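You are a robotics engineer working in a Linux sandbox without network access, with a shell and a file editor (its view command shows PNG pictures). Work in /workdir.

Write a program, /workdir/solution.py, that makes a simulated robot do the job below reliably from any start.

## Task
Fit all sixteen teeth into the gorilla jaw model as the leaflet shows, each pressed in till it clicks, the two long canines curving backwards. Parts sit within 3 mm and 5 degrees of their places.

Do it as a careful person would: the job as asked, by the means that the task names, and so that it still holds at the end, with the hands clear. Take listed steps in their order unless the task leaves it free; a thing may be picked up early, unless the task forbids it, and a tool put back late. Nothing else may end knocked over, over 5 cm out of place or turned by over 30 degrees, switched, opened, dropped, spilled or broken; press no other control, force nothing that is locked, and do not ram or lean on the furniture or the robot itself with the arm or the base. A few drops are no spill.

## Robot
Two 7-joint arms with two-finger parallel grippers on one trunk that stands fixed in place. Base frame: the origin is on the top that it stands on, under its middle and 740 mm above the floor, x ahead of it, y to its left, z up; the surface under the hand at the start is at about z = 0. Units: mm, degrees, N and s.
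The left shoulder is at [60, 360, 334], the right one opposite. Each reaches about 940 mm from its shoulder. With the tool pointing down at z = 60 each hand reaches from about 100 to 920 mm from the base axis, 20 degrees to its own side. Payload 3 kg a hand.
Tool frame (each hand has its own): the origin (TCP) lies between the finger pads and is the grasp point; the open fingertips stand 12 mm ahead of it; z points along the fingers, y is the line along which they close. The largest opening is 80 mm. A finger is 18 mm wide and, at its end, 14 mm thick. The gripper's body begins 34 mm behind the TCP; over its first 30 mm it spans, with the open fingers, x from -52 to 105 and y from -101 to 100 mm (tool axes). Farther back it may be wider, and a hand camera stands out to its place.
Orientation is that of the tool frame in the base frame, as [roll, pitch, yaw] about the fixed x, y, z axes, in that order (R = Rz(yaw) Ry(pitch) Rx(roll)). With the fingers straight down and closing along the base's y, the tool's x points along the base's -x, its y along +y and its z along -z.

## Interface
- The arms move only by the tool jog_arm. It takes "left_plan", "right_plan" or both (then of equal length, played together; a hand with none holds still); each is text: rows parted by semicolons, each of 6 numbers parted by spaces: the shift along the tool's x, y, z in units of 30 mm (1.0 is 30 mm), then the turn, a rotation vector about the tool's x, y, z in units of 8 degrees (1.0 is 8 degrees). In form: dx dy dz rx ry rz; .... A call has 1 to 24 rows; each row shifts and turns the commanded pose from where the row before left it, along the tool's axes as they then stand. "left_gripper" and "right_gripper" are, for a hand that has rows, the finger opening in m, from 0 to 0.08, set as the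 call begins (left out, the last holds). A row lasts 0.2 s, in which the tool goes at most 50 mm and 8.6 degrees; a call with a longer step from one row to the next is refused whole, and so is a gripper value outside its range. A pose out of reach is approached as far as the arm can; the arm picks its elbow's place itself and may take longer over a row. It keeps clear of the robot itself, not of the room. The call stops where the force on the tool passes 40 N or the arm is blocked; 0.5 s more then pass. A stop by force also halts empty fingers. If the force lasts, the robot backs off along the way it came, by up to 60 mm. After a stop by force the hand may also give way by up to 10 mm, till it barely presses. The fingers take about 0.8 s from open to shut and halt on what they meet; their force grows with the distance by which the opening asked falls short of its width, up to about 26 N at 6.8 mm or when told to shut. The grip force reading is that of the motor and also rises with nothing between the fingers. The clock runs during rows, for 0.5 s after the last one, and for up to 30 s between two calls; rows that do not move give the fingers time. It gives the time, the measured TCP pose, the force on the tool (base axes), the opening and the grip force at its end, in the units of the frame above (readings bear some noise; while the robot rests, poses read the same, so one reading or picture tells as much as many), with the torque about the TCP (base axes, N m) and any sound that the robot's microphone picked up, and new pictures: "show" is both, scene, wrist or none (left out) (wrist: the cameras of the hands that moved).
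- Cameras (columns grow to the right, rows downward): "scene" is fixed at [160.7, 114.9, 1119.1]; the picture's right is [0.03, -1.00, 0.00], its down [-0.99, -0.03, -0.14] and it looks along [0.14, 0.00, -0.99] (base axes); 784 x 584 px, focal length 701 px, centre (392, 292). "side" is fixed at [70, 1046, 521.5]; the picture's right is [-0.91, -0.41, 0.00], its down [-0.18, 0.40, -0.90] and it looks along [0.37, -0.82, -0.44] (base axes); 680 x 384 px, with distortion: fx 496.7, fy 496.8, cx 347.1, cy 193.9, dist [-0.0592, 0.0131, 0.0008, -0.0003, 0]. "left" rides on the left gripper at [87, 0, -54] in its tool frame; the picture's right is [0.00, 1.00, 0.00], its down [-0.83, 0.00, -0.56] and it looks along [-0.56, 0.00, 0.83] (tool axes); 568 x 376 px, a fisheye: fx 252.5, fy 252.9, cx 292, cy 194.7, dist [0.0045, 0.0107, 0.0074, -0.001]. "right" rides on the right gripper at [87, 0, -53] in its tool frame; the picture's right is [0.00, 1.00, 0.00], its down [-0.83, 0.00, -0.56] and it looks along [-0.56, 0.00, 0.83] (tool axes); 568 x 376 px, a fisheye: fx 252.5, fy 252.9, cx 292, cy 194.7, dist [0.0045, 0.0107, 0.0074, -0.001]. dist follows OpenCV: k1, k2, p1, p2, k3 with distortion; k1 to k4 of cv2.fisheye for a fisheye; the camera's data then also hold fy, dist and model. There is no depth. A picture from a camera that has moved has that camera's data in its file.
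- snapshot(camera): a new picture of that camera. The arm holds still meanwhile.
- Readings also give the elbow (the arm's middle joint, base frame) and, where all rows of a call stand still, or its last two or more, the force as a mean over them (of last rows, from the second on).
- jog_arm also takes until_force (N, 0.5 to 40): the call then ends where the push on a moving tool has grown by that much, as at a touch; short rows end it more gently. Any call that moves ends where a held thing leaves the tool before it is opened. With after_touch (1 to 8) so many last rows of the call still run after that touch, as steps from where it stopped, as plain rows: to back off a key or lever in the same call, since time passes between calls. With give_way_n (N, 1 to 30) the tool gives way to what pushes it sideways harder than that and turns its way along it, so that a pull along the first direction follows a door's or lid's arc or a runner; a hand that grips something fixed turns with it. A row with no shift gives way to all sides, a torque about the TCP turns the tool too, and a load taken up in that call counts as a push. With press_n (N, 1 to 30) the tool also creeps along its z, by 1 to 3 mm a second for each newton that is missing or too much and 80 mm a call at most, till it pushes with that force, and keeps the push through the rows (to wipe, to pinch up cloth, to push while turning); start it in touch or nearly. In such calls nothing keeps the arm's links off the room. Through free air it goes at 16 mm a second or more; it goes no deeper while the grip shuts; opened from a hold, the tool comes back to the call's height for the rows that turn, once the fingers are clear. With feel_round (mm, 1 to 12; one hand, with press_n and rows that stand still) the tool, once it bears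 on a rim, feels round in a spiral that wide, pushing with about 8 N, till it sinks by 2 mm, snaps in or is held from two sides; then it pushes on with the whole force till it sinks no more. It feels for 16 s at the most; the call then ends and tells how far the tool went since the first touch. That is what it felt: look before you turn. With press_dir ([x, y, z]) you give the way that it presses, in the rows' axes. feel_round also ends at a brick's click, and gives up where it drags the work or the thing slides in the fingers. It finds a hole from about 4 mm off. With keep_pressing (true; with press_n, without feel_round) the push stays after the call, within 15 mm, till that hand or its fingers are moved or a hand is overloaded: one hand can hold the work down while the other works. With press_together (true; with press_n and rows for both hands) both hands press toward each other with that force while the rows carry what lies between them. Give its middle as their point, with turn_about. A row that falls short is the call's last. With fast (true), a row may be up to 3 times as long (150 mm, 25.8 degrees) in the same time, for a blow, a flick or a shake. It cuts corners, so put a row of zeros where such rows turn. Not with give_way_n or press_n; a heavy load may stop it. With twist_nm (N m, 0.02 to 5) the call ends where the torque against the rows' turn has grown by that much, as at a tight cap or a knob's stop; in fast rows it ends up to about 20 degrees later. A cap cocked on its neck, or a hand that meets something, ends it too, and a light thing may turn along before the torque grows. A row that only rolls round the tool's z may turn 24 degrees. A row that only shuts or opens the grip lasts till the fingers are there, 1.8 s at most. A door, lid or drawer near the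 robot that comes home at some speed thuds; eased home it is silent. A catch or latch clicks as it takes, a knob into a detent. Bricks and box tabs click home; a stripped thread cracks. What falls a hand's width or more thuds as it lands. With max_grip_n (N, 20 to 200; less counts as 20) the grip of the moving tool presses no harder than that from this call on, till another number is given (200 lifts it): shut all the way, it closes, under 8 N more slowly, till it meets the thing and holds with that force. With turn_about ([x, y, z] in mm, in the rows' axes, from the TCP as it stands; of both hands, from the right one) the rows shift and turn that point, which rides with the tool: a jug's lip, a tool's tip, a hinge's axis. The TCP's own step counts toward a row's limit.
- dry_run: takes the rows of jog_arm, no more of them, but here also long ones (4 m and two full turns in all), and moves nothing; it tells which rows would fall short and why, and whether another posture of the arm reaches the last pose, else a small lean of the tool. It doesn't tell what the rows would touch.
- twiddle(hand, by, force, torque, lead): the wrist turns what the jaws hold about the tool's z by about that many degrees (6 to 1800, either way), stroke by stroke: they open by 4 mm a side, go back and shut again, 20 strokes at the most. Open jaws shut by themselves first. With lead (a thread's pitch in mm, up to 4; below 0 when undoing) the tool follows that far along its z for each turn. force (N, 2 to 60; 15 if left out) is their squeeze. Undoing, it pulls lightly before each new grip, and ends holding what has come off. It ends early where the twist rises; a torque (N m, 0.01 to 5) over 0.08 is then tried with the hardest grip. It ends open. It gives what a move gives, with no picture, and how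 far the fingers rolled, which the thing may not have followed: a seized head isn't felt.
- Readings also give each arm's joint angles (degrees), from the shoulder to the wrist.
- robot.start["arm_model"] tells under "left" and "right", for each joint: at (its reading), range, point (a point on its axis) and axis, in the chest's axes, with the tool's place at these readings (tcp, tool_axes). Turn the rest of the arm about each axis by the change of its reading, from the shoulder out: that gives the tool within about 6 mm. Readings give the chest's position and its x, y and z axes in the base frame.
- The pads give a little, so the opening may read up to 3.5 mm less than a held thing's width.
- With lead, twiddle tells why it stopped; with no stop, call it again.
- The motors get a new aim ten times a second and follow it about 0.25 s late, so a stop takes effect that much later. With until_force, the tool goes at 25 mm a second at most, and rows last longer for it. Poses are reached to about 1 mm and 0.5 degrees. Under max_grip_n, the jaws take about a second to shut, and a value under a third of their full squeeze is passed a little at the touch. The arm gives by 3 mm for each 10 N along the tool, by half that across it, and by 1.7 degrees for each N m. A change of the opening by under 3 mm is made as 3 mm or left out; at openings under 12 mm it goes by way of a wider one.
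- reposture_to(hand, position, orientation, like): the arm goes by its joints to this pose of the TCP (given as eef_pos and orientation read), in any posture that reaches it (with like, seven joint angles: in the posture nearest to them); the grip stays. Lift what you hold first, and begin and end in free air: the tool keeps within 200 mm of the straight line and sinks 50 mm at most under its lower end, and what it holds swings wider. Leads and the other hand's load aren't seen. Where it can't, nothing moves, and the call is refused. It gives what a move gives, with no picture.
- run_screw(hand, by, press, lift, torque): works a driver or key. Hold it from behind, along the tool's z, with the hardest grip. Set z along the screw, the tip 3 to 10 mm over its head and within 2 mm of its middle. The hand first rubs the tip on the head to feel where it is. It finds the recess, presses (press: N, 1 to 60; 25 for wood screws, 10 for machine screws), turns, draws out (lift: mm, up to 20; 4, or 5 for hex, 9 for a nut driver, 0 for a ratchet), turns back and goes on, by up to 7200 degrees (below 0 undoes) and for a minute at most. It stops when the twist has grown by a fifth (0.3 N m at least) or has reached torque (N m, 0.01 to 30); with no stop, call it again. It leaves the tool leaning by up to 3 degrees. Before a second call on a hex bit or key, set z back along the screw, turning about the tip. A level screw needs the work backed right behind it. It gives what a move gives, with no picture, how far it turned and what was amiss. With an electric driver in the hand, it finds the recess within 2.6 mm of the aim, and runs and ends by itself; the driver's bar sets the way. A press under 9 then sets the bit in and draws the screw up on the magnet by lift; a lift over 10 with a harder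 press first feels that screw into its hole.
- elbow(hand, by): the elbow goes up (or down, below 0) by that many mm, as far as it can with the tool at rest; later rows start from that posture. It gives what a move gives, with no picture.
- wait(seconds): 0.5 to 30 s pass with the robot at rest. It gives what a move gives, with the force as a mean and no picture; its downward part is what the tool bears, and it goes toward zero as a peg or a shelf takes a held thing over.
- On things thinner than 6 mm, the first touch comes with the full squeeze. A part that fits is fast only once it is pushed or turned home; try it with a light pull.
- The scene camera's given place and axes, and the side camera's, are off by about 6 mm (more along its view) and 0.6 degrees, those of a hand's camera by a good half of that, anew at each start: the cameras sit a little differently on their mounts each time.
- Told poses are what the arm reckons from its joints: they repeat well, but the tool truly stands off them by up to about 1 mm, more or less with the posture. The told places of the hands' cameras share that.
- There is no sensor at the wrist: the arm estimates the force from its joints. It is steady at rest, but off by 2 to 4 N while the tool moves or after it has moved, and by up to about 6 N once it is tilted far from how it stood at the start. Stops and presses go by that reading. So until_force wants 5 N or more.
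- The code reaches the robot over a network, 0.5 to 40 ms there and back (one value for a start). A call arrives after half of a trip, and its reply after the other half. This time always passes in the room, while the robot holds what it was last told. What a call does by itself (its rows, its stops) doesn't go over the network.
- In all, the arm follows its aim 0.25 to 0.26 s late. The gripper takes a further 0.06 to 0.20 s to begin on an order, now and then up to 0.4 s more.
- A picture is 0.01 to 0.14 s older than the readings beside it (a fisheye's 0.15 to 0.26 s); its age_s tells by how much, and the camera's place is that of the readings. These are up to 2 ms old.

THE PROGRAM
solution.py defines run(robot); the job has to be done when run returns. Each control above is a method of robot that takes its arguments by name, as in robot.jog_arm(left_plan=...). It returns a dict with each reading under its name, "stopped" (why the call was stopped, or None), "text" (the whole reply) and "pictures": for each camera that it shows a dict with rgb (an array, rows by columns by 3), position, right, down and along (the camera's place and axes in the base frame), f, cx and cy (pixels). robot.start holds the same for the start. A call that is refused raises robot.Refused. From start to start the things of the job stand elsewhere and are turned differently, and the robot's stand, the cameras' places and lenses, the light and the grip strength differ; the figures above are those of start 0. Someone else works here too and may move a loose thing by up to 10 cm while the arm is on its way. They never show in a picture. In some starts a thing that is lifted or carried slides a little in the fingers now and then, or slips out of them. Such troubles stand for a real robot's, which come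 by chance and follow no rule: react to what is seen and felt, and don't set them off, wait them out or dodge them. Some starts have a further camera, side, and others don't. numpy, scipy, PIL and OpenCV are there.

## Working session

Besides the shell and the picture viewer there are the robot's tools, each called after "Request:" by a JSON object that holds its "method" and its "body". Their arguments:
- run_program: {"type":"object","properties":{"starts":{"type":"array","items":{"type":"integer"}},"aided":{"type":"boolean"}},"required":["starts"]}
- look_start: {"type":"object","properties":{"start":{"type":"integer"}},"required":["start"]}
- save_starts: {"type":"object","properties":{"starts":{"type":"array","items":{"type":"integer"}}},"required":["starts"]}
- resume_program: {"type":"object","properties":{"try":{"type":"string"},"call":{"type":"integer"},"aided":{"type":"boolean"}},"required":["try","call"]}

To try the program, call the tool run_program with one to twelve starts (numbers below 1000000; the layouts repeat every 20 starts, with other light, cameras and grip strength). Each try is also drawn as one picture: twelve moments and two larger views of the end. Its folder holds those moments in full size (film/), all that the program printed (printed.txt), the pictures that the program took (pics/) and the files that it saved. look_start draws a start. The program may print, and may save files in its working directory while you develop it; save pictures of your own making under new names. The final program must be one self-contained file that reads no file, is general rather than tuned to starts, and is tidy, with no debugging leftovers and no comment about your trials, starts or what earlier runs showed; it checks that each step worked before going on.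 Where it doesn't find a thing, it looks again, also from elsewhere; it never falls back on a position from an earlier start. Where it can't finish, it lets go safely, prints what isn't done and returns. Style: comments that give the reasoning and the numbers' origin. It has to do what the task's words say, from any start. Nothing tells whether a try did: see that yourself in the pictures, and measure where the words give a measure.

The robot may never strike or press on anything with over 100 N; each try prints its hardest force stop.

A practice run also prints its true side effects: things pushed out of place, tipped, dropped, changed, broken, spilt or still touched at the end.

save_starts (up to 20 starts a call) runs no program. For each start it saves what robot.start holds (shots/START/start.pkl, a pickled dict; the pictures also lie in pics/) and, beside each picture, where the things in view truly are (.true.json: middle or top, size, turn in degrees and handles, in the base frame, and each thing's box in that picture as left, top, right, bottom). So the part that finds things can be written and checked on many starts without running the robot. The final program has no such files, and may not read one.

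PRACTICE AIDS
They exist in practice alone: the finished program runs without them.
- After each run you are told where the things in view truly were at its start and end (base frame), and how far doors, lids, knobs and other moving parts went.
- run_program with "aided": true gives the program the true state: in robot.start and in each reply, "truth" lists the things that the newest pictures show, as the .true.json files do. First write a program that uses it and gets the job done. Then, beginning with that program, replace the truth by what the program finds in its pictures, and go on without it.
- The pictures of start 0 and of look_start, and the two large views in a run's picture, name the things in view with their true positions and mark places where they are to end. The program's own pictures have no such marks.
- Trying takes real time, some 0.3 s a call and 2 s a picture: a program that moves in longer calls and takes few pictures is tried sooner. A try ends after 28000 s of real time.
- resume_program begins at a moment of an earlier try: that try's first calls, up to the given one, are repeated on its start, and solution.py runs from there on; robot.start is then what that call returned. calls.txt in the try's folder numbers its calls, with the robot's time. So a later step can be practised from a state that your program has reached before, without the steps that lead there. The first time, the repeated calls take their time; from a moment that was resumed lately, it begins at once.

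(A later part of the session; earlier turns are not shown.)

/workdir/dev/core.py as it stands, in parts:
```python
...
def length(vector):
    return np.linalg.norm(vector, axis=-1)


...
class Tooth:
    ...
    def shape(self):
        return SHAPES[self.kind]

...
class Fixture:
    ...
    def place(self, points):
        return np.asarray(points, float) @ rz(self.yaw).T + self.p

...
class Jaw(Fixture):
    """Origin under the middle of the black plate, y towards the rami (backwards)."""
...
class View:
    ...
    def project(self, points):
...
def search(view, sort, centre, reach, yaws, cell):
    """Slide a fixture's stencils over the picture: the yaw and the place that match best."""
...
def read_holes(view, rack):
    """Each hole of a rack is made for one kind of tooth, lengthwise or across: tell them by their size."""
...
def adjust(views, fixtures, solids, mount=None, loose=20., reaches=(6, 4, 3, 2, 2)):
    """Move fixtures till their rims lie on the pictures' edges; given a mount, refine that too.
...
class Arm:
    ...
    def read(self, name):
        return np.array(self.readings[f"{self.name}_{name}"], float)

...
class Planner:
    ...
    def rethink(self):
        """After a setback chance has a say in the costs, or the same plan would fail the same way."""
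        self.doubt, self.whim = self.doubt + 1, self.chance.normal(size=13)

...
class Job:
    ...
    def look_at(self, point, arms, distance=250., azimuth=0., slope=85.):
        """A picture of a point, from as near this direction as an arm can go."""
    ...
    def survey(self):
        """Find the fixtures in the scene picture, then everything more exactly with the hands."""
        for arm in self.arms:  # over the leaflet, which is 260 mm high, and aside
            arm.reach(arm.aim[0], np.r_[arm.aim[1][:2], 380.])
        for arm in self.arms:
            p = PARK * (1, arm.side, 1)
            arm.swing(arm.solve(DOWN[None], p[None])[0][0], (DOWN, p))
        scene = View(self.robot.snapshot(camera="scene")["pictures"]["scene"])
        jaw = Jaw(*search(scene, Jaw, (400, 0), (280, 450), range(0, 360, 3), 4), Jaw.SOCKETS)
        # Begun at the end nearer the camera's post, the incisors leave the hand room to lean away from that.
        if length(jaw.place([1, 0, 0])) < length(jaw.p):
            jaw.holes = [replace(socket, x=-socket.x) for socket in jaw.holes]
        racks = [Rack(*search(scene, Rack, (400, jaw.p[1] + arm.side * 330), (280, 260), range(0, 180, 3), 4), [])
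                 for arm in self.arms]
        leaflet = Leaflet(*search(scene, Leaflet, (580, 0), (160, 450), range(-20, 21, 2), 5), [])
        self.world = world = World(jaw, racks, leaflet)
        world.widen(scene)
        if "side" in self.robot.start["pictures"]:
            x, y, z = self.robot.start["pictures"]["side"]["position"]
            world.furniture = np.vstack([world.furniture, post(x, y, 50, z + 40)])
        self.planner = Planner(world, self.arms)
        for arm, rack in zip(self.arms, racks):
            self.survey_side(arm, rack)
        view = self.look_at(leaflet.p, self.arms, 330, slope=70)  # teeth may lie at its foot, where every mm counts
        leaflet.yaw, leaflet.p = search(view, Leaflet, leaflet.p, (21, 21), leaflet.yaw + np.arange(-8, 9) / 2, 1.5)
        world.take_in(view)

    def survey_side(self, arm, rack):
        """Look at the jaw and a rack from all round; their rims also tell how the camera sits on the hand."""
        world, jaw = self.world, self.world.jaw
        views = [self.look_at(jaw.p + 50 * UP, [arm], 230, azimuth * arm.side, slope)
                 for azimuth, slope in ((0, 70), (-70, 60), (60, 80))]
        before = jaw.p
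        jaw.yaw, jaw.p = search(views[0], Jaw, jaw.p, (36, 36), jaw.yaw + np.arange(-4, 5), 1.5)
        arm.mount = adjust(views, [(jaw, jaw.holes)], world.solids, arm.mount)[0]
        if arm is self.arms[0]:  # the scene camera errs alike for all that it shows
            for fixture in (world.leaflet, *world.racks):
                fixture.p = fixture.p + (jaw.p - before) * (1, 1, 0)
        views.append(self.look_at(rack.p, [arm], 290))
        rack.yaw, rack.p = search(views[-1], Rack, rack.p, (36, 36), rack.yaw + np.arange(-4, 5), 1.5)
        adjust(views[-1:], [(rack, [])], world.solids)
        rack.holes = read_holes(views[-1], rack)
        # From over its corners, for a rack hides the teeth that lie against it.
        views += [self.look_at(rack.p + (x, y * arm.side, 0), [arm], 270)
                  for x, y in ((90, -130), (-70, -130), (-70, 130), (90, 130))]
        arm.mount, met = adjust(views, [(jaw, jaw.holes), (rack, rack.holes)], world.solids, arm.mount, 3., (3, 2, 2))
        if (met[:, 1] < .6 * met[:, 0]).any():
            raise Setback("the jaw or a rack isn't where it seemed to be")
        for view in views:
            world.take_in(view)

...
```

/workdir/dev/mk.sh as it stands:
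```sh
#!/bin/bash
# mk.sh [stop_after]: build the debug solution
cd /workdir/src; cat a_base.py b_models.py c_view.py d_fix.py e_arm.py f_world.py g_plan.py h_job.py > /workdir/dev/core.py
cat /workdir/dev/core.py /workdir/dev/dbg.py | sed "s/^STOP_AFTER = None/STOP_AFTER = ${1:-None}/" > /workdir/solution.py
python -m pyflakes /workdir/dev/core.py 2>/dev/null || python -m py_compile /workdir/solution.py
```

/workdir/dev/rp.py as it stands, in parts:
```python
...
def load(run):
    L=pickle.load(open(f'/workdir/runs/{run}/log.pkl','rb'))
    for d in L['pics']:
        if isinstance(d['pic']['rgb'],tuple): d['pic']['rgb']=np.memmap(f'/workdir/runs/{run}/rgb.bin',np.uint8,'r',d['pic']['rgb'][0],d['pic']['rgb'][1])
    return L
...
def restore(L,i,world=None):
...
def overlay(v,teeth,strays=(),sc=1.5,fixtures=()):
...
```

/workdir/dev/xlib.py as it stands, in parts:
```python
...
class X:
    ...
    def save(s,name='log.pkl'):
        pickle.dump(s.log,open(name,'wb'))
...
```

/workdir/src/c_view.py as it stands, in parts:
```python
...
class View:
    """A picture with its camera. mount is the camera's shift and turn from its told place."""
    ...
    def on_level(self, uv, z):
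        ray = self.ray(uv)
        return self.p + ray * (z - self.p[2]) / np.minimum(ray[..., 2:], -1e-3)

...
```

```bash
cd /workdir; grep -v "^   \[[0-9]*\] pic\|refresh\|low way" runs/053_start248/log.txt | cut -c1-200 | awk 'NR<=19' ; echo ...; grep -n "stop=stopped\|^==\|SETBACK" runs/053_start248/log.txt | cut -c1-170 | tail -48
```

```text
survey: jaw [373.2 140.6   0.2] 269.8943479362359 mounts [array([ 0.4, -0.6,  2.5,  0.4, -0.1,  0.4]), array([ 2.9,  0.1, -2. ,  0.1,  0.2, -0.2])] holes ['cMiMpCim', 'PMMIPIMC'] strays 1
    premolar mid=[242.6 289.5  10.6] tilt=78 head=15 floor=0.0 trust=0.83 fail=0
    premolar mid=[437.9 353.1  10.5] tilt=79 head=36 floor=0.0 trust=0.82 fail=0
    incisor mid=[273.3 431.1   8.6] tilt=94 head=155 floor=0.0 trust=0.78 fail=0
    incisor mid=[512.1 296.3   8.5] tilt=94 head=85 floor=0.0 trust=0.73 fail=0
    molar mid=[290.  476.3  13.7] tilt=65 head=-124 floor=0.0 trust=0.85 fail=0
    molar mid=[323.7 555.6  13.6] tilt=66 head=130 floor=0.0 trust=0.83 fail=0
    molar mid=[428.8 517.7  14.8] tilt=69 head=118 floor=0.0 trust=0.89 fail=0
    molar mid=[360.8   7.5  13.7] tilt=65 head=-51 floor=0.0 trust=1.01 fail=0
    incisor mid=[439.2 -31.3   7.6] tilt=85 head=-148 floor=0.0 trust=0.76 fail=0
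    canine mid=[383.5 -86.5  34.3] tilt=0 head=-62 floor=0.0 trust=0.94 fail=0
    molar mid=[ 468.9 -131.4   13.4] tilt=67 head=-163 floor=0.0 trust=0.81 fail=0
    premolar mid=[ 270.  -160.7   10.5] tilt=78 head=83 floor=0.0 trust=0.82 fail=0
    premolar mid=[286.3  -9.   10.5] tilt=78 head=6 floor=0.0 trust=0.92 fail=0
    molar mid=[ 379.4 -253.4   13.5] tilt=66 head=-67 floor=0.0 trust=0.83 fail=0
    incisor mid=[ 470.  -182.4    7.5] tilt=86 head=-143 floor=0.0 trust=0.71 fail=0
    canine mid=[305.4 275.6  39.7] tilt=96 head=141 floor=27.7 trust=0.09 fail=0
== stand_up molar mid=[ 379.4 -253.4   13.5] tilt=66 head=-67 floor=0.0 trust=0.83 fail=1 t=124 cpu=43 MB=307
  took molar mid=[ 380.  -252.9   13.5] tilt=65 head=-67 floor=0.0 trust=1.61 fail=1 right p=[ 381.2 -255.7   16.5] lean=45 slack=5.5 w=29.0 cost=4.0 drop=0.0 gap 27.7  | err=[ 0.8  0.2 -0.1] true m t
...
43:== stand_up molar mid=[ 379.4 -253.4   13.5] tilt=66 head=-67 floor=0.0 trust=0.83 fail=1 t=124 cpu=43 MB=307
55:== fit molar mid=[ 388.2 -136.8   34.1] tilt=0 head=0 floor=0.0 trust=0.50 fail=2 t=176 cpu=53 MB=307
74:== stand_up molar mid=[323.7 555.6  13.6] tilt=66 head=130 floor=0.0 trust=0.83 fail=1 t=230 cpu=67 MB=307
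89:== fit molar mid=[ 387.5 -136.    34.2] tilt=0 head=0 floor=0.0 trust=0.50 fail=2 t=316 cpu=80 MB=307
107:== stand_up molar mid=[428.9 517.   15.2] tilt=71 head=118 floor=0.0 trust=1.16 fail=1 t=360 cpu=92 MB=307
109:   [213] jog_arm left p=[428.3 519.7  34.8] F=[-0.1  3.3  1.3] gap=36.4 heard=None stop=stopped in row 16 (left hand): the force on the tool changed by as much as was
110:!! SETBACK advance the hand met something on its way down to the molar
112:== stand_up molar mid=[ 468.8 -131.2   13.7] tilt=66 head=-165 floor=0.0 trust=0.93 fail=1 t=385 cpu=104 MB=307
123:== fit molar mid=[325.6 -42.5  34.8] tilt=0 head=0 floor=0.0 trust=0.50 fail=2 t=429 cpu=113 MB=307
142:== stand_up molar mid=[429.2 516.8  14.9] tilt=69 head=118 floor=0.0 trust=1.55 fail=2 t=481 cpu=125 MB=307
144:   [274] jog_arm left p=[427.6 520.9  35.1] F=[-0.5  0.6  0.3] gap=37.7 heard=None stop=stopped in row 16 (left hand): the force on the tool changed by as much as was
145:!! SETBACK advance the hand met something on its way down to the molar
147:== stand_up molar mid=[429.2 516.8  15. ] tilt=69 head=118 floor=0.0 trust=1.63 fail=3 t=510 cpu=137 MB=308
149:   [281] jog_arm left p=[428.1 519.9  36.6] F=[-1.5  1.4  1.8] gap=37.2 heard=None stop=stopped in row 15 (left hand): the force on the tool changed by as much as was
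150:!! SETBACK advance the hand met something on its way down to the molar
152:== shift molar mid=[360.8   7.5  13.7] tilt=65 head=-51 floor=0.0 trust=1.01 fail=1 t=531 cpu=154 MB=308
158:   [301] jog_arm right p=[ 591.3 -243.3   22.7] F=[ 0.3 -0.4  0. ] gap=29.5 heard=None stop=stopped in row 21 (right hand): the force on the tool changed by as much a
159:== stand_up molar mid=[ 590.  -240.    13.7] tilt=65 head=-51 floor=0.0 trust=0.50 fail=2 t=585 cpu=168 MB=308
170:== fit molar mid=[326.  -42.9  34.6] tilt=0 head=0 floor=0.0 trust=0.50 fail=3 t=631 cpu=178 MB=308
190:== shift molar mid=[291.  476.1  14.2] tilt=66 head=-126 floor=0.0 trust=1.32 fail=1 t=678 cpu=195 MB=308
193:   [364] jog_arm left p=[293.1 483.6  42.9] F=[0.5 2.2 1.4] gap=41.0 heard=None stop=stopped in row 15 (left hand): the force on the tool changed by as much as was as
194:!! SETBACK advance the hand met something on its way down to the molar
200:== shift molar mid=[290.4 475.7  13.8] tilt=65 head=-126 floor=0.0 trust=1.44 fail=2 t=735 cpu=217 MB=308
206:   [387] jog_arm left p=[294.4 483.3  43. ] F=[-0.3  0.7  1.2] gap=41.0 heard=None stop=stopped in row 15 (left hand): the force on the tool changed by as much as was
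207:!! SETBACK advance the hand met something on its way down to the molar
209:== shift molar mid=[290.5 475.7  14.4] tilt=66 head=-126 floor=0.0 trust=1.33 fail=3 t=778 cpu=239 MB=308
212:   [394] jog_arm left p=[291.6 480.4  43. ] F=[0.6 2.9 2. ] gap=41.0 heard=None stop=stopped in row 12 (left hand): the force on the tool changed by as much as was as
213:!! SETBACK advance the hand met something on its way down to the molar
223:== shift molar mid=[429.4 516.8  15.1] tilt=69 head=118 floor=0.0 trust=1.66 fail=4 t=826 cpu=264 MB=308
225:   [414] jog_arm left p=[429.8 519.2  25.9] F=[-1.3 -1.1  1.1] gap=37.1 heard=None stop=stopped in row 21 (left hand): the force on the tool changed by as much as was
226:!! SETBACK advance the hand met something on its way down to the molar
228:== shift molar mid=[290.4 475.9  13.9] tilt=65 head=-126 floor=0.0 trust=1.50 fail=4 t=866 cpu=283 MB=308
231:   [421] jog_arm left p=[294.1 487.9  42.8] F=[-0.2  2.1  1.2] gap=41.0 heard=None stop=stopped in row 12 (left hand): the force on the tool changed by as much as was
232:!! SETBACK advance the hand met something on its way down to the molar
238:== shift incisor mid=[273.7 430.6   8.5] tilt=92 head=154 floor=0.0 trust=1.45 fail=1 t=910 cpu=308 MB=308
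241:!! SETBACK advance from close by, there is no room to take the incisor
243:== shift canine mid=[293.3 291.1  39.6] tilt=93 head=132 floor=27.7 trust=0.36 fail=1 t=939 cpu=328 MB=308
250:!! SETBACK advance the canine isn't where it was
256:== shift canine mid=[298.3 291.   39.4] tilt=100 head=139 floor=27.7 trust=0.38 fail=2 t=998 cpu=362 MB=308
263:!! SETBACK advance the canine isn't where it was
269:== shift canine mid=[299.5 289.9  38.9] tilt=111 head=141 floor=27.7 trust=0.46 fail=3 t=1063 cpu=393 MB=308
276:!! SETBACK advance the canine isn't where it was
282:== shift canine mid=[298.5 290.6  39.5] tilt=101 head=139 floor=27.7 trust=0.36 fail=1 t=1108 cpu=422 MB=308
289:!! SETBACK advance the canine isn't where it was
```

```bash
cd /workdir && python dev/rp.py 053_start248 0,4,5,7 2 1.0; python - <<'EOF'
exec(open('/workdir/dev/rp.py').read().split("if __name__")[0])
L=load('053_start248')
for i in (1,4,5,9,20): print(i,[(round(r[0],1),r[1]) for r in L['pics'][i]['world']['racks']], L['pics'][i]['world']['jaw'][:2])
EOF
sed -n '/^# -* finding the jaw/,/^def border/p' src/d_fix.py src/c_view.py | head -70
```

```text
1 [(81, array([348, 362,   0])), (96, array([360, -98,   0]))] (270, array([372, 152,   0]))
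4 [(81, array([348.8, 349.8,   0. ])), (96, array([ 360.8, -110.2,    0. ]))] (np.float64(270.5159767618945), array([372.8, 139.8,   0. ]))
5 [(np.float64(84.5), array([351.8, 352.8,   0.6])), (96, array([ 360.8, -110.2,    0. ]))] (np.float64(270.5159767618945), array([372.8, 139.8,   0. ]))
9 [(np.float64(84.1), array([352.4, 350.8,  -0.1])), (96, array([ 360.8, -110.2,    0. ]))] (np.float64(270.0449911749034), array([372.7, 139.8,   0.1]))
20 [(np.float64(84.0), array([351.9, 350.6,   0.1])), (np.float64(95.8), array([ 360.2, -114. ,   -0.2]))] (np.float64(269.88423354880234), array([372.8, 139.9,   0. ]))
# ---------------------------------------------------------------- finding the jaw, the racks and the leaflet

class Leaflet(Fixture):
    """An A3 board on a stand. Origin in the middle of its foot; it leans back along x by 30 degrees or more."""
    HALF, DEPTH = np.array([0, 215]), 215.
    SKIN = np.vstack([grid(np.linspace(0, 300, 31), np.linspace(-215, 215, 44)) @ [[.5, 0, .866], [0, 1, 0]],
                      [(x, y, z) for x, y, z in grid(np.arange(20, DEPTH, 15), [-215, 215], np.arange(0, 260, 15))
                       if z < 1.73 * x]])


def inside(xy, low, high, margin=0):
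    return ((xy > np.array(low)[:2] - margin) & (xy < np.array(high)[:2] + margin)).all(-1)


def stencils(sort):
    """What to expect from above: rows of height, materials, and weights for points round the origin."""
    def solid(blocks, rim):
        return lambda xy: (2 * np.any([inside(xy, *b) for b in blocks], 0)
                           - 1. * np.any([inside(xy, *b, rim) for b in blocks], 0))

    def apart(xy, places):
        return abs(xy[..., None, :] - places).max(-1).min(-1)

    if sort is Rack:
        top = solid(Rack.BLOCKS, 15)
        return [(Rack.TOP, ["rack"], lambda xy: top(xy) - 4 * (apart(xy, Rack.PLACES) < 6))]
    if sort is Jaw:
        gums, plate = solid(Jaw.BLOCKS[1:4], 12), solid(Jaw.BLOCKS[:1], 15)
        sockets = np.array([(hole.x, hole.y) for hole in Jaw.SOCKETS])
        return [(Jaw.TOP, ["gum", "ivory"], lambda xy: gums(xy) * (apart(xy, sockets) > 10)),
                # Where the light falls on it, the black plate looks grey.
                (Jaw.PLATE, ["dark", "grey"], lambda xy: .5 * plate(xy) * ~inside(xy, (-70, -115), (70, 130)))]
    return [(0, ["grey", "ivory", "dark", "root", "gum"],
             lambda xy: 2 * inside(xy, (0, -212), (80, 212)) - 1. * inside(xy, (-40, -260), (80, 260)))]


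def search(view, sort, centre, reach, yaws, cell):
    """Slide a fixture's stencils over the picture: the yaw and the place that match best."""
    size = int((length(sort.HALF) + (60 if sort is Leaflet else 15)) / cell)
    near = np.dstack(np.meshgrid(*[np.arange(-size, size + 1) * cell] * 2))
    far = np.dstack(np.meshgrid(*[np.arange(-size - int(r / cell), size + int(r / cell) + 1) * cell + c
                                  for r, c in zip(reach, centre)]))
    layers = []
    for height, names, weights in stencils(sort):
        points = np.dstack([far, np.full(far.shape[:2], height)])
        shown = sample(sum(view.shows[name] for name in names), view.project(points))
        layers.append((np.float32((2 * shown - 1) * view.frames(points)), np.float32(weights(near))))
    best = (-np.inf,)
    for yaw in yaws:
        spin = cv2.getRotationMatrix2D((size, size), -float(yaw), 1)
        score = sum(cv2.matchTemplate(image, cv2.warpAffine(stencil, spin, stencil.shape), cv2.TM_CCORR)
                    for image, stencil in layers)
        row, column = np.unravel_index(score.argmax(), score.shape)
        best = max(best, (score.max(), yaw, *far[row + size, column + size]))
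    return best[1], np.array([best[2], best[3], 0])


def border(x, y, half, z, count, share):Traceback (most recent call last):
  File "/workdir/dev/rp.py", line 71, in <module>
    show(sys.argv[1],[int(a) for a in sys.argv[2].split(',')],cols=int(sys.argv[3]) if len(sys.argv)>3 else 2,sc=float(sys.argv[4]) if len(sys.argv)>4 else 1.25,crop=[int(a) for a in sys.argv[5].split(',')] if len(sys.argv)>5 else None)
    ~~~~^^^^^^^^^^^^^^^^^^^^^^^^^^^^^^^^^^^^^^^^^^^^^^^^^^^^^^^^^^^^^^^^^^^^^^^^^^^^^^^^^^^^^^^^^^^^^^^^^^^^^^^^^^^^^^^^^^^^^^^^^^^^^^^^^^^^^^^^^^^^^^^^^^^^^^^^^^^^^^^^^^^^^^^^^^^^^^^^^^^^^^^^^^^^^^^^^^^^^^^^^^^^^^^^^^^^^^^^^^^^^^^^^^^^
  File "/workdir/dev/rp.py", line 51, in show
    im=overlay(v,w.teeth,w.strays,sc,w.fixtures)
                 ^^^^^^^
AttributeError: 'NoneType' object has no attribute 'teeth'
```

View /workdir/v/o.png

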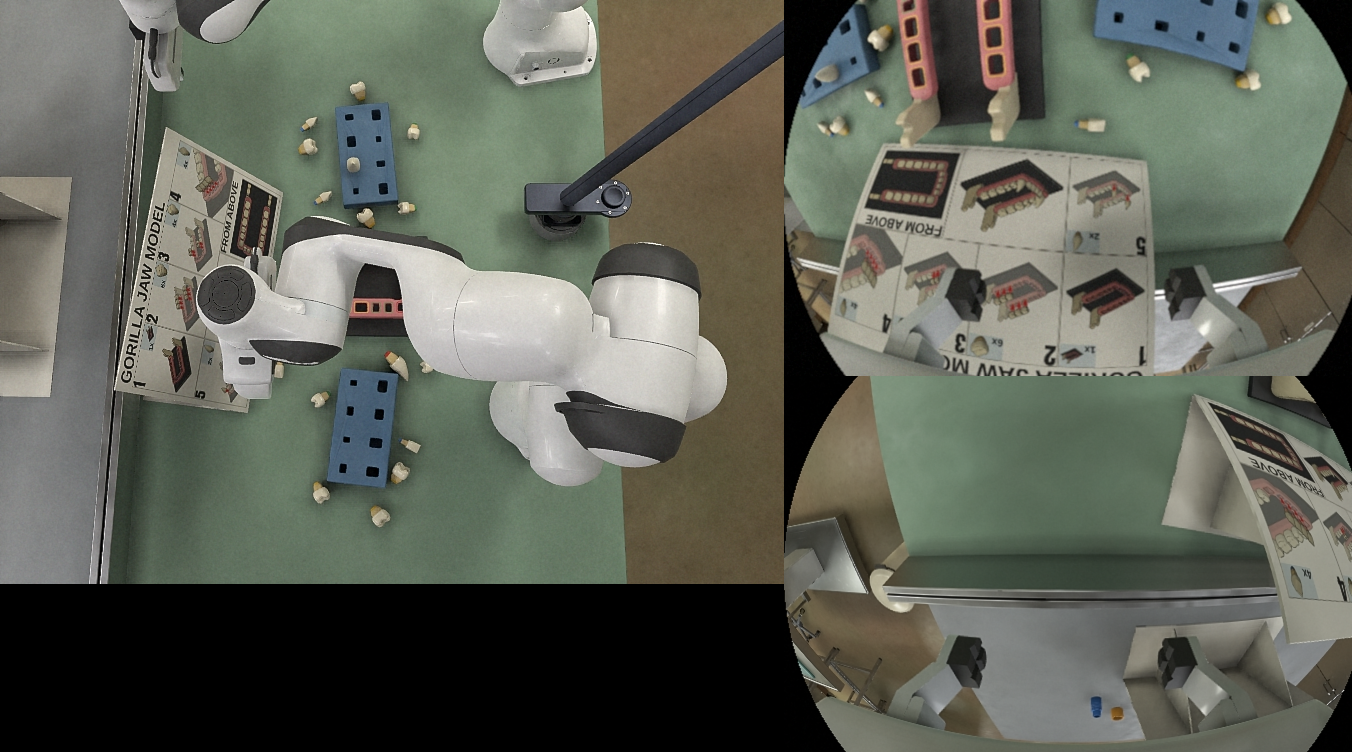

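```bash
cd /workdir && python - <<'EOF'
exec(open('/workdir/dev/rp.py').read().split("if __name__")[0])
L=load('053_start248'); ims=[]
for i,j in ((0,1),(4,20)):
    d=L['pics'][i]; d['world']=L['pics'][j]['world']
    job,arm,v=restore(L,i); w=job.world
    im=overlay(v,[],[],1.0,w.fixtures)
    for r in w.racks: cv2.polylines(im,[np.int32(v.project(r.place(np.array([[-99,-51,28],[99,-51,28],[99,51,28],[-99,51,28.]]))))],True,(255,255,0),1)
    ims.append(np.pad(im,((0,584-im.shape[0]),(0,0),(0,0))))
geo.save('v/o.png',np.hstack(ims))
EOF
ls runs/*/rgb.bin | wc -l; ls -la runs/*/log.pkl | awk '$5>5000000' | wc -l; ls shots | wc -l
```

```text
12
16
21
```

View /workdir/v/o.png

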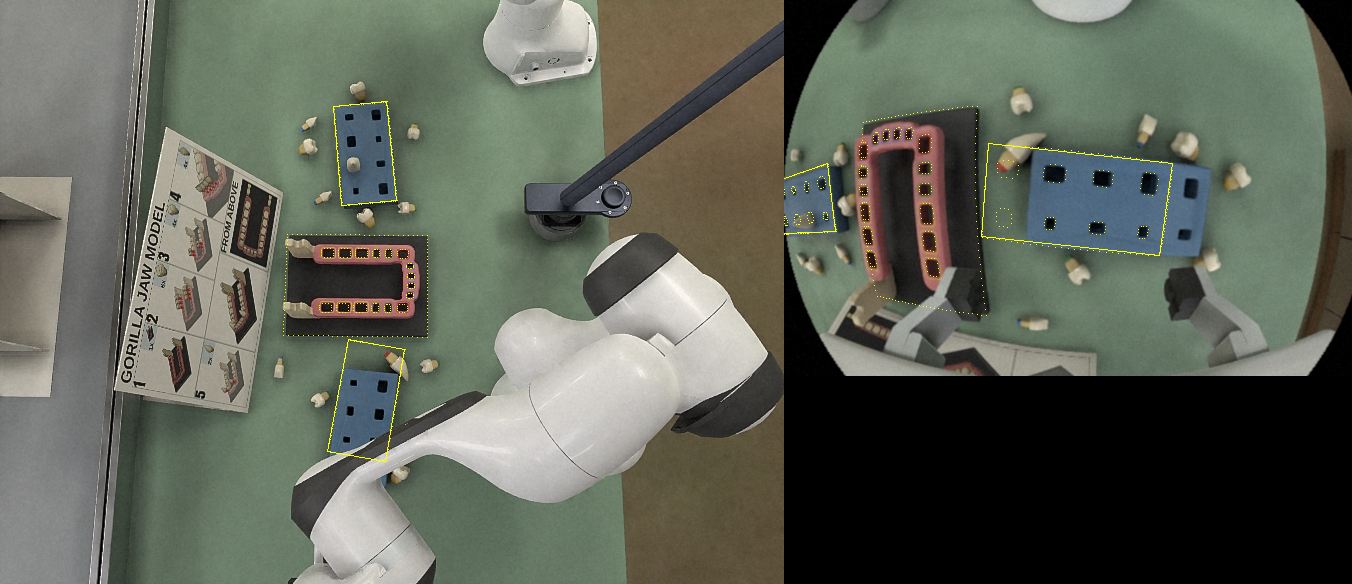

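```bash
cd /workdir && cat > dev/t55.py <<'EOF'
import glob,os
exec(open('/workdir/dev/rp.py').read().split("if __name__")[0])
cams=[];ok=[]
for f in sorted(glob.glob('runs/*/log.pkl')):
    run=f.split('/')[1]
    try: L=pickle.load(open(f,'rb')); d=L['pics'][0]
    except Exception: continue
    if d['cam']!='scene': continue
    cams.append((run.split('start')[1],*np.round(d['pic']['position'])))
    if (not isinstance(d['pic']['rgb'],tuple) or os.path.exists(f'runs/{run}/rgb.bin')) and len(L['pics'])>17: ok.append(run)
c=np.array([x[1:] for x in set(cams)]); print(len(c)); print(np.percentile(c,[0,5,25,50,75,95,100],axis=0)); print(sorted(set((x[0],int(x[1]),int(x[2]),int(x[3])) for x in cams),key=lambda x:-abs(x[2]))[:12]); print(ok)
EOF
python dev/t55.py; sed -n '/def frames/,/def sight/p' src/c_view.py | head -20; sed -n '/^class Fixture/,/def seated/p' src/b_models.py
```

```text
91
[[ -74.  -207.  1034. ]
 [ -54.5 -124.5 1042.5]
 [  32.   -49.5 1061.5]
 [  81.     7.  1081. ]
 [ 120.5   69.  1103. ]
 [ 244.5  151.  1399.5]
 [ 524.   456.  1481. ]]
[('248', 302, 456, 1409), ('3', 248, 306, 1441), ('43', 209, 282, 1441), ('22', 79, -207, 1067), ('21', 385, 205, 1481), ('40', 37, 152, 1093), ('76', 88, 150, 1079), ('24', 130, 141, 1111), ('34', 67, -140, 1100), ('93', 102, 140, 1074), ('96', 75, -139, 1086), ('68', 118, 139, 1067)]
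['008_start0', '012_start0', '012_start1', '012_start2', '012_start3', '013_start0', '020_start16', '021_start16', '024_start16', '026_start16', '029_start2', '033_start13', '033_start18', '033_start3', '033_start8', '035_start4', '035_start6', '053_start248']
    def frames(self, points, margin=6):
        uv, (height, width) = self.project(points), self.rgb.shape[:2]
        inside = ((uv > margin) & (uv < np.array([width, height]) - margin)).all(-1)
        if self.fisheye is not None:  # the image circle's rim, and the hand's body, which curves up in the corners
            body = .9 * height - ((uv[..., 0] - self.centre[0]) / 110) ** 4
            inside &= (length(uv - self.centre) < 275 - margin) & (uv[..., 1] < body - margin)
        return inside

    def plain(self, tooth, solids):
        """The share of a tooth's crown that is in plain view."""
        points = tooth.skin()[tooth.shape.skin[:, 2] > 2][::4]
        return (self.frames(points) & ~blocked(self.p, points, solids + self.hand)).mean()

    def slopes(self, points, normals):
        """How far each point's pixel goes along its normal for a step along x, y and z."""
        return ((self.project(points[:, None] + .01 * np.eye(3)) - self.project(points)[:, None])
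                * normals[:, None]).sum(-1) / .01

    def scan(self, image, uv, normals, reach):
        """The image along short lines across an edge, in quarter pixels, with 3 px extra each end."""
class Fixture:
    """The jaw or a rack: something with holes that stands flat on the table."""
    yaw: float
    p: np.ndarray
    holes: list

    def place(self, points):
        return np.asarray(points, float) @ rz(self.yaw).T + self.p

    def local(self, points):
        return (points - self.p) @ rz(self.yaw)

    def covers(self, point, margin=0.):
        return (abs(self.local(point)[..., :2]) < self.HALF + margin).all(-1)

    def seated(self, hole, flip=0):
```

```bash
cd /workdir && python - <<'EOF'
import sys; sys.path.insert(0,'/workdir/dev'); from ed import sub
sub('h_job', '''        jaw = Jaw(*search(scene, Jaw,''', '''        # Even a parked arm may hide a rack; at the start it hid other places.
        scene.shows["rack"] = np.maximum(scene.shows["rack"], View(self.robot.start["pictures"]["scene"]).shows["rack"])
        jaw = Jaw(*search(scene, Jaw,''')
sub('h_job', '''        views.append(self.look_at(rack.p, [arm], 290))
        rack.yaw, rack.p = search(views[-1], Rack, rack.p, (36, 36), rack.yaw + np.arange(-4, 5), 1.5)
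''', '''        # Of a rack that was partly hidden, the wrong holes may have been matched: so it is sought far round.
        for _ in range(3):
            view, before = self.look_at(rack.p, [arm], 290), rack.p
            rack.yaw, rack.p = search(view, Rack, rack.p, (160, 160), range(0, 180, 3), 3)
            if length(rack.p - before) < 40:
                break
        views.append(view)
        rack.yaw, rack.p = search(view, Rack, rack.p, (12, 12), rack.yaw + np.arange(-4, 5), 1.5)
''')
sub('h_job', '''        adjust(views[-1:], [(rack, [])], world.solids)
        rack.holes = read_holes(views[-1], rack)
''','''        adjust([view], [(rack, [])], world.solids)
        rack.holes = read_holes(view, rack)
''')
EOF
bash dev/mk.sh; sed -n '/^class View/,/def remount/p' src/c_view.py; cat > dev/t56.py <<'EOF'
import os
exec(open('/workdir/dev/rp.py').read().split("if __name__")[0])
for run in ['012_start0', '012_start1', '012_start2', '012_start3', '026_start16', '029_start2', '033_start13', '033_start18', '033_start3', '033_start8', '035_start4', '035_start6', '053_start248']:
    L=load(run); W=L['pics'][min(20,len(L['pics'])-1)]['world']; n=run.split('start')[1]; out=[]
    scene=View(L['pics'][0]['pic']); st=pickle.load(open(f'shots/{n}/start.pkl','rb'))
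    scene.shows['rack']=np.maximum(scene.shows['rack'],View(st['pictures']['scene']).shows['rack'])
    for k,(cam,side) in enumerate((('left',1),('right',-1))):
        yaw,p=W['racks'][k][:2]
        y,q=search(scene, Rack, (400, W['jaw'][1][1] + side * 330), (280, 260), range(0, 180, 3), 4)
        out.append(f'| scene {length((q-p)[:2]):.0f}/{(y-yaw+90)%180-90:.0f}:')
        idx=[i for i,d in enumerate(L['pics']) if d['cam']==cam][3:8]
        for i in idx:
            job,arm,v=restore(L,i,W); t=time.time()
            c=v.on_level(v.centre,0.)
            y,q=search(v,Rack,c,(160,160),range(0,180,3),3); y,q=search(v,Rack,q,(12,12),y+np.arange(-4,5),1.5)
            out.append(f'{length((q-p)[:2]):.0f}/{(y-yaw+90)%180-90:.0f}')
    print(run,*out,'%.1fs'%(time.time()-t))
EOF
python dev/t56.py
```

```text
class View:
    """A picture with its camera. mount is the camera's shift and turn from its told place."""

    def __init__(self, picture, mount=np.zeros(6), mat=None):
        self.rgb = picture["rgb"].astype(np.float32)
        self.told_p = np.array(picture["position"], float)
        self.told_R = Rotation.from_matrix(np.c_[picture["right"], picture["down"], picture["along"]]).as_matrix()
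        self.focal = np.array([picture["f"], picture.get("fy", picture["f"])])
        self.centre = np.array([picture["cx"], picture["cy"]])
        self.fisheye = np.r_[picture["dist"][::-1], 1] if picture.get("model") == "fisheye" else None
        self.remount(mount)
        self.mat = mat_colour(self.rgb) if mat is None else mat
        self.shows = shows = classify(self.rgb, self.mat)
        self.hand = []  # the hand's own solids, where it is in the picture
        # What a pixel says for (above 0) or against each label of a drawn tooth. Another tooth
        # colour counts little against it, for blur mixes them, and so does a rack, which may hide it.
        tips = sum(shows[name] for name in TIPS)
        base = .7 * (shows["ivory"] + shows["root"] + shows["rack"] + shows["grey"]) - 1
        self.evidence = np.dstack([0 * base, 0 * base] + [base + .7 * tips + 1.3 * shows[n] for n in LABELS[2:4]]
                                  + [base - 2 * tips + 6 * shows[n] for n in TIPS])

    def remount(self, mount):
012_start0 | scene 13/-1: 1/-1 2/0 3/0 3/0 2/-1 | scene 19/1: 1/1 3/1 4/-0 3/1 2/1 0.1s
012_start1 | scene 6/-0: 1/-0 2/-0 3/1 4/-0 3/-0 | scene 6/-1: 2/-1 2/-1 3/-1 1/-1 1/0 0.1s
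012_start2 | scene 19/0: 0/0 2/0 5/0 3/0 3/0 | scene 15/1: 1/-1 2/0 4/-1 4/-1 2/0 0.1s
012_start3 | scene 8/-0: 1/1 3/1 4/1 3/-0 2/-0 | scene 11/1: 1/0 3/0 4/0 3/0 2/0 0.1s
026_start16 | scene 20/0: 1/0 2/0 4/0 4/0 3/-1 | scene 17/1: 1/1 3/1 3/-0 4/-0 3/1 0.1s
029_start2 | scene 21/0: 2/0 4/0 4/0 3/0 2/0 | scene 14/1: 0/0 2/0 3/-1 2/-1 3/0 0.1s
033_start13 | scene 23/-0: 1/-0 1/-0 3/1 3/-0 3/-0 | scene 22/-2: 1/0 2/0 3/-1 3/-1 1/0 0.1s
033_start18 | scene 5/0: 3/0 3/0 4/1 3/0 1/0 | scene 7/-0: 1/-0 1/-0 3/-0 3/1 2/-0 0.1s
033_start3 | scene 7/-0: 1/-0 4/1 4/1 3/-0 1/-0 | scene 11/1: 1/0 2/-1 3/-1 3/0 2/-1 0.1s
033_start8 | scene 2/-0: 1/-0 2/-0 3/1 3/-0 3/-0 | scene 4/0: 1/0 2/0 4/0 3/1 2/0 0.1s
035_start4 | scene 14/0: 1/0 3/0 4/0 4/0 2/-1 | scene 16/1: 1/1 2/1 3/1 3/1 2/1 0.1s
035_start6 | scene 10/0: 0/0 1/0 4/1 4/0 4/0 | scene 14/1: 1/0 3/0 3/0 3/0 2/0 0.1s
053_start248 | scene 59/-0: 50/1 45/1 45/-0 53/-0 50/1 | scene 16/0: 1/0 2/0 3/-1 4/0 2/0 0.1s
```

```bash
cd /workdir && python - <<'EOF'
import sys; sys.path.insert(0,'/workdir/dev'); from ed import sub
sub('h_job', '''        searches = 0
        for tooth''', '''        searches = self.planner.doubt = 0
        for tooth''')
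sub('h_job', '''                self.planner.rethink()
''', '''                self.planner.rethink()
                if self.planner.doubt > 20:  # so many in a row are no mere bad luck
                    break
''')
EOF
bash dev/mk.sh 0
```

```text
(no output)
```

Request:
{"method": "save_starts", "body": {"starts": [1000,1001,1002,1003,1004,1005,1006,1007,1008,1009,1010,1011,1012,1013,1014,1015,1016,1017,1018,1019]}}

```text
shots/1000: start.pkl, pics/000_scene.true.json, pics/000_right.true.json, pics/000_left.true.json, pics/000_side.true.json
shots/1001: start.pkl, pics/000_scene.true.json, pics/000_right.true.json, pics/000_left.true.json, pics/000_side.true.json
shots/1002: start.pkl, pics/000_scene.true.json, pics/000_right.true.json, pics/000_left.true.json, pics/000_side.true.json
shots/1003: start.pkl, pics/000_scene.true.json, pics/000_right.true.json, pics/000_left.true.json, pics/000_side.true.json
shots/1004: start.pkl, pics/000_scene.true.json, pics/000_right.true.json, pics/000_left.true.json, pics/000_side.true.json
shots/1005: start.pkl, pics/000_scene.true.json, pics/000_right.true.json, pics/000_left.true.json, pics/000_side.true.json
shots/1006: start.pkl, pics/000_scene.true.json, pics/000_right.true.json, pics/000_left.true.json, pics/000_side.true.json
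shots/1007: start.pkl, pics/000_scene.true.json, pics/000_right.true.json, pics/000_left.true.json, pics/000_side.true.json
shots/1008: start.pkl, pics/000_scene.true.json, pics/000_right.true.json, pics/000_left.true.json, pics/000_side.true.json
shots/1009: start.pkl, pics/000_scene.true.json, pics/000_right.true.json, pics/000_left.true.json, pics/000_side.true.json
shots/1010: start.pkl, pics/000_scene.true.json, pics/000_right.true.json, pics/000_left.true.json, pics/000_side.true.json
shots/1011: start.pkl, pics/000_scene.true.json, pics/000_right.true.json, pics/000_left.true.json, pics/000_side.true.json
shots/1012: start.pkl, pics/000_scene.true.json, pics/000_right.true.json, pics/000_left.true.json, pics/000_side.true.json
shots/1013: start.pkl, pics/000_scene.true.json, pics/000_right.true.json, pics/000_left.true.json, pics/000_side.true.json
shots/1014: start.pkl, pics/000_scene.true.json, pics/000_right.true.json, pics/000_left.true.json, pics/000_side.true.json
shots/1015: start.pkl, pics/000_scene.true.json, pics/000_right.true.json, pics/000_left.true.json, pics/000_side.true.json
shots/1016: start.pkl, pics/000_scene.true.json, pics/000_right.true.json, pics/000_left.true.json, pics/000_side.true.json
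shots/1017: start.pkl, pics/000_scene.true.json, pics/000_right.true.json, pics/000_left.true.json, pics/000_side.true.json
shots/1018: start.pkl, pics/000_scene.true.json, pics/000_right.true.json, pics/000_left.true.json, pics/000_side.true.json
shots/1019: start.pkl, pics/000_scene.true.json, pics/000_right.true.json, pics/000_left.true.json, pics/000_side.true.json
```

```bash
cd /workdir; cat > dev/t57.py <<'EOF'
import json,glob
for f in sorted(glob.glob('shots/1???/pics/000_scene.json')):
    p=json.load(open(f))['position']
    if p[2]>1200 or abs(p[1])>170: print(f.split('/')[1],p)
EOF
python dev/t57.py
```

```text
1005 [460.0, 378.7, 1427.5]
1017 [841.4, 209.6, 878.2]
```

Request:
{"method": "save_starts", "body": {"starts": [1020,1021,1022,1023,1024,1025,1026,1027,1028,1029,1030,1031,1032,1033,1034,1035,1036,1037,1038,1039]}}

```text
shots/1020: start.pkl, pics/000_scene.true.json, pics/000_right.true.json, pics/000_left.true.json, pics/000_side.true.json
shots/1021: start.pkl, pics/000_scene.true.json, pics/000_right.true.json, pics/000_left.true.json, pics/000_side.true.json
shots/1022: start.pkl, pics/000_scene.true.json, pics/000_right.true.json, pics/000_left.true.json, pics/000_side.true.json
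shots/1023: start.pkl, pics/000_scene.true.json, pics/000_right.true.json, pics/000_left.true.json, pics/000_side.true.json
shots/1024: start.pkl, pics/000_scene.true.json, pics/000_right.true.json, pics/000_left.true.json, pics/000_side.true.json
shots/1025: start.pkl, pics/000_scene.true.json, pics/000_right.true.json, pics/000_left.true.json, pics/000_side.true.json
shots/1026: start.pkl, pics/000_scene.true.json, pics/000_right.true.json, pics/000_left.true.json, pics/000_side.true.json
shots/1027: start.pkl, pics/000_scene.true.json, pics/000_right.true.json, pics/000_left.true.json, pics/000_side.true.json
shots/1028: start.pkl, pics/000_scene.true.json, pics/000_right.true.json, pics/000_left.true.json, pics/000_side.true.json
shots/1029: start.pkl, pics/000_scene.true.json, pics/000_right.true.json, pics/000_left.true.json, pics/000_side.true.json
shots/1030: start.pkl, pics/000_scene.true.json, pics/000_right.true.json, pics/000_left.true.json, pics/000_side.true.json
shots/1031: start.pkl, pics/000_scene.true.json, pics/000_right.true.json, pics/000_left.true.json, pics/000_side.true.json
shots/1032: start.pkl, pics/000_scene.true.json, pics/000_right.true.json, pics/000_left.true.json, pics/000_side.true.json
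shots/1033: start.pkl, pics/000_scene.true.json, pics/000_right.true.json, pics/000_left.true.json, pics/000_side.true.json
shots/1034: start.pkl, pics/000_scene.true.json, pics/000_right.true.json, pics/000_left.true.json, pics/000_side.true.json
shots/1035: start.pkl, pics/000_scene.true.json, pics/000_right.true.json, pics/000_left.true.json, pics/000_side.true.json
shots/1036: start.pkl, pics/000_scene.true.json, pics/000_right.true.json, pics/000_left.true.json, pics/000_side.true.json
shots/1037: start.pkl, pics/000_scene.true.json, pics/000_right.true.json, pics/000_left.true.json, pics/000_side.true.json
shots/1038: start.pkl, pics/000_scene.true.json, pics/000_right.true.json, pics/000_left.true.json, pics/000_side.true.json
shots/1039: start.pkl, pics/000_scene.true.json, pics/000_right.true.json, pics/000_left.true.json, pics/000_side.true.json
```

Request:
{"method": "save_starts", "body": {"starts": [1040,1041,1042,1043,1044,1045,1046,1047,1048,1049,1050,1051,1052,1053,1054,1055,1056,1057,1058,1059]}}

```text
shots/1040: start.pkl, pics/000_scene.true.json, pics/000_right.true.json, pics/000_left.true.json, pics/000_side.true.json
shots/1041: start.pkl, pics/000_scene.true.json, pics/000_right.true.json, pics/000_left.true.json, pics/000_side.true.json
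shots/1042: start.pkl, pics/000_scene.true.json, pics/000_right.true.json, pics/000_left.true.json, pics/000_side.true.json
shots/1043: start.pkl, pics/000_scene.true.json, pics/000_right.true.json, pics/000_left.true.json, pics/000_side.true.json
shots/1044: start.pkl, pics/000_scene.true.json, pics/000_right.true.json, pics/000_left.true.json, pics/000_side.true.json
shots/1045: start.pkl, pics/000_scene.true.json, pics/000_right.true.json, pics/000_left.true.json, pics/000_side.true.json
shots/1046: start.pkl, pics/000_scene.true.json, pics/000_right.true.json, pics/000_left.true.json, pics/000_side.true.json
shots/1047: start.pkl, pics/000_scene.true.json, pics/000_right.true.json, pics/000_left.true.json, pics/000_side.true.json
shots/1048: start.pkl, pics/000_scene.true.json, pics/000_right.true.json, pics/000_left.true.json, pics/000_side.true.json
shots/1049: start.pkl, pics/000_scene.true.json, pics/000_right.true.json, pics/000_left.true.json, pics/000_side.true.json
shots/1050: start.pkl, pics/000_scene.true.json, pics/000_right.true.json, pics/000_left.true.json, pics/000_side.true.json
shots/1051: start.pkl, pics/000_scene.true.json, pics/000_right.true.json, pics/000_left.true.json, pics/000_side.true.json
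shots/1052: start.pkl, pics/000_scene.true.json, pics/000_right.true.json, pics/000_left.true.json, pics/000_side.true.json
shots/1053: start.pkl, pics/000_scene.true.json, pics/000_right.true.json, pics/000_left.true.json, pics/000_side.true.json
shots/1054: start.pkl, pics/000_scene.true.json, pics/000_right.true.json, pics/000_left.true.json, pics/000_side.true.json
shots/1055: start.pkl, pics/000_scene.true.json, pics/000_right.true.json, pics/000_left.true.json, pics/000_side.true.json
shots/1056: start.pkl, pics/000_scene.true.json, pics/000_right.true.json, pics/000_left.true.json, pics/000_side.true.json
shots/1057: start.pkl, pics/000_scene.true.json, pics/000_right.true.json, pics/000_left.true.json, pics/000_side.true.json
shots/1058: start.pkl, pics/000_scene.true.json, pics/000_right.true.json, pics/000_left.true.json, pics/000_side.true.json
shots/1059: start.pkl, pics/000_scene.true.json, pics/000_right.true.json, pics/000_left.true.json, pics/000_side.true.json
```

Request:
{"method": "save_starts", "body": {"starts": [1060,1061,1062,1063,1064,1065,1066,1067,1068,1069,1070,1071,1072,1073,1074,1075,1076,1077,1078,1079]}}

```text
shots/1060: start.pkl, pics/000_scene.true.json, pics/000_right.true.json, pics/000_left.true.json, pics/000_side.true.json
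shots/1061: start.pkl, pics/000_scene.true.json, pics/000_right.true.json, pics/000_left.true.json, pics/000_side.true.json
shots/1062: start.pkl, pics/000_scene.true.json, pics/000_right.true.json, pics/000_left.true.json, pics/000_side.true.json
shots/1063: start.pkl, pics/000_scene.true.json, pics/000_right.true.json, pics/000_left.true.json, pics/000_side.true.json
shots/1064: start.pkl, pics/000_scene.true.json, pics/000_right.true.json, pics/000_left.true.json, pics/000_side.true.json
shots/1065: start.pkl, pics/000_scene.true.json, pics/000_right.true.json, pics/000_left.true.json, pics/000_side.true.json
shots/1066: start.pkl, pics/000_scene.true.json, pics/000_right.true.json, pics/000_left.true.json, pics/000_side.true.json
shots/1067: start.pkl, pics/000_scene.true.json, pics/000_right.true.json, pics/000_left.true.json, pics/000_side.true.json
shots/1068: start.pkl, pics/000_scene.true.json, pics/000_right.true.json, pics/000_left.true.json, pics/000_side.true.json
shots/1069: start.pkl, pics/000_scene.true.json, pics/000_right.true.json, pics/000_left.true.json, pics/000_side.true.json
shots/1070: start.pkl, pics/000_scene.true.json, pics/000_right.true.json, pics/000_left.true.json, pics/000_side.true.json
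shots/1071: start.pkl, pics/000_scene.true.json, pics/000_right.true.json, pics/000_left.true.json, pics/000_side.true.json
shots/1072: start.pkl, pics/000_scene.true.json, pics/000_right.true.json, pics/000_left.true.json, pics/000_side.true.json
shots/1073: start.pkl, pics/000_scene.true.json, pics/000_right.true.json, pics/000_left.true.json, pics/000_side.true.json
shots/1074: start.pkl, pics/000_scene.true.json, pics/000_right.true.json, pics/000_left.true.json, pics/000_side.true.json
shots/1075: start.pkl, pics/000_scene.true.json, pics/000_right.true.json, pics/000_left.true.json, pics/000_side.true.json
shots/1076: start.pkl, pics/000_scene.true.json, pics/000_right.true.json, pics/000_left.true.json, pics/000_side.true.json
shots/1077: start.pkl, pics/000_scene.true.json, pics/000_right.true.json, pics/000_left.true.json, pics/000_side.true.json
shots/1078: start.pkl, pics/000_scene.true.json, pics/000_right.true.json, pics/000_left.true.json, pics/000_side.true.json
shots/1079: start.pkl, pics/000_scene.true.json, pics/000_right.true.json, pics/000_left.true.json, pics/000_side.true.json
```

```bash
cd /workdir; python dev/t57.py | tee /tmp/odd.txt; python - <<'EOF'
from PIL import Image, ImageDraw
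ns=[l.split()[0] for l in open('/tmp/odd.txt')][:9]
W=Image.new('RGB',(3*470,350*((len(ns)+2)//3)))
for i,n in enumerate(ns):
    im=Image.open(f'/workdir/shots/{n}/pics/000_scene.png').convert('RGB').resize((470,350)); ImageDraw.Draw(im).text((4,4),n,fill=(255,255,0)); W.paste(im,(470*(i%3),350*(i//3)))
W.save('/workdir/v/o.png')
EOF
```

```text
1005 [460.0, 378.7, 1427.5]
1017 [841.4, 209.6, 878.2]
1021 [178.9, -725.1, 870.8]
1034 [-54.6, 54.9, 1422.6]
1042 [-184.1, -39.9, 1372.9]
1045 [-7.9, -7.7, 1399.5]
1071 [-84.3, -68.8, 1365.0]
```

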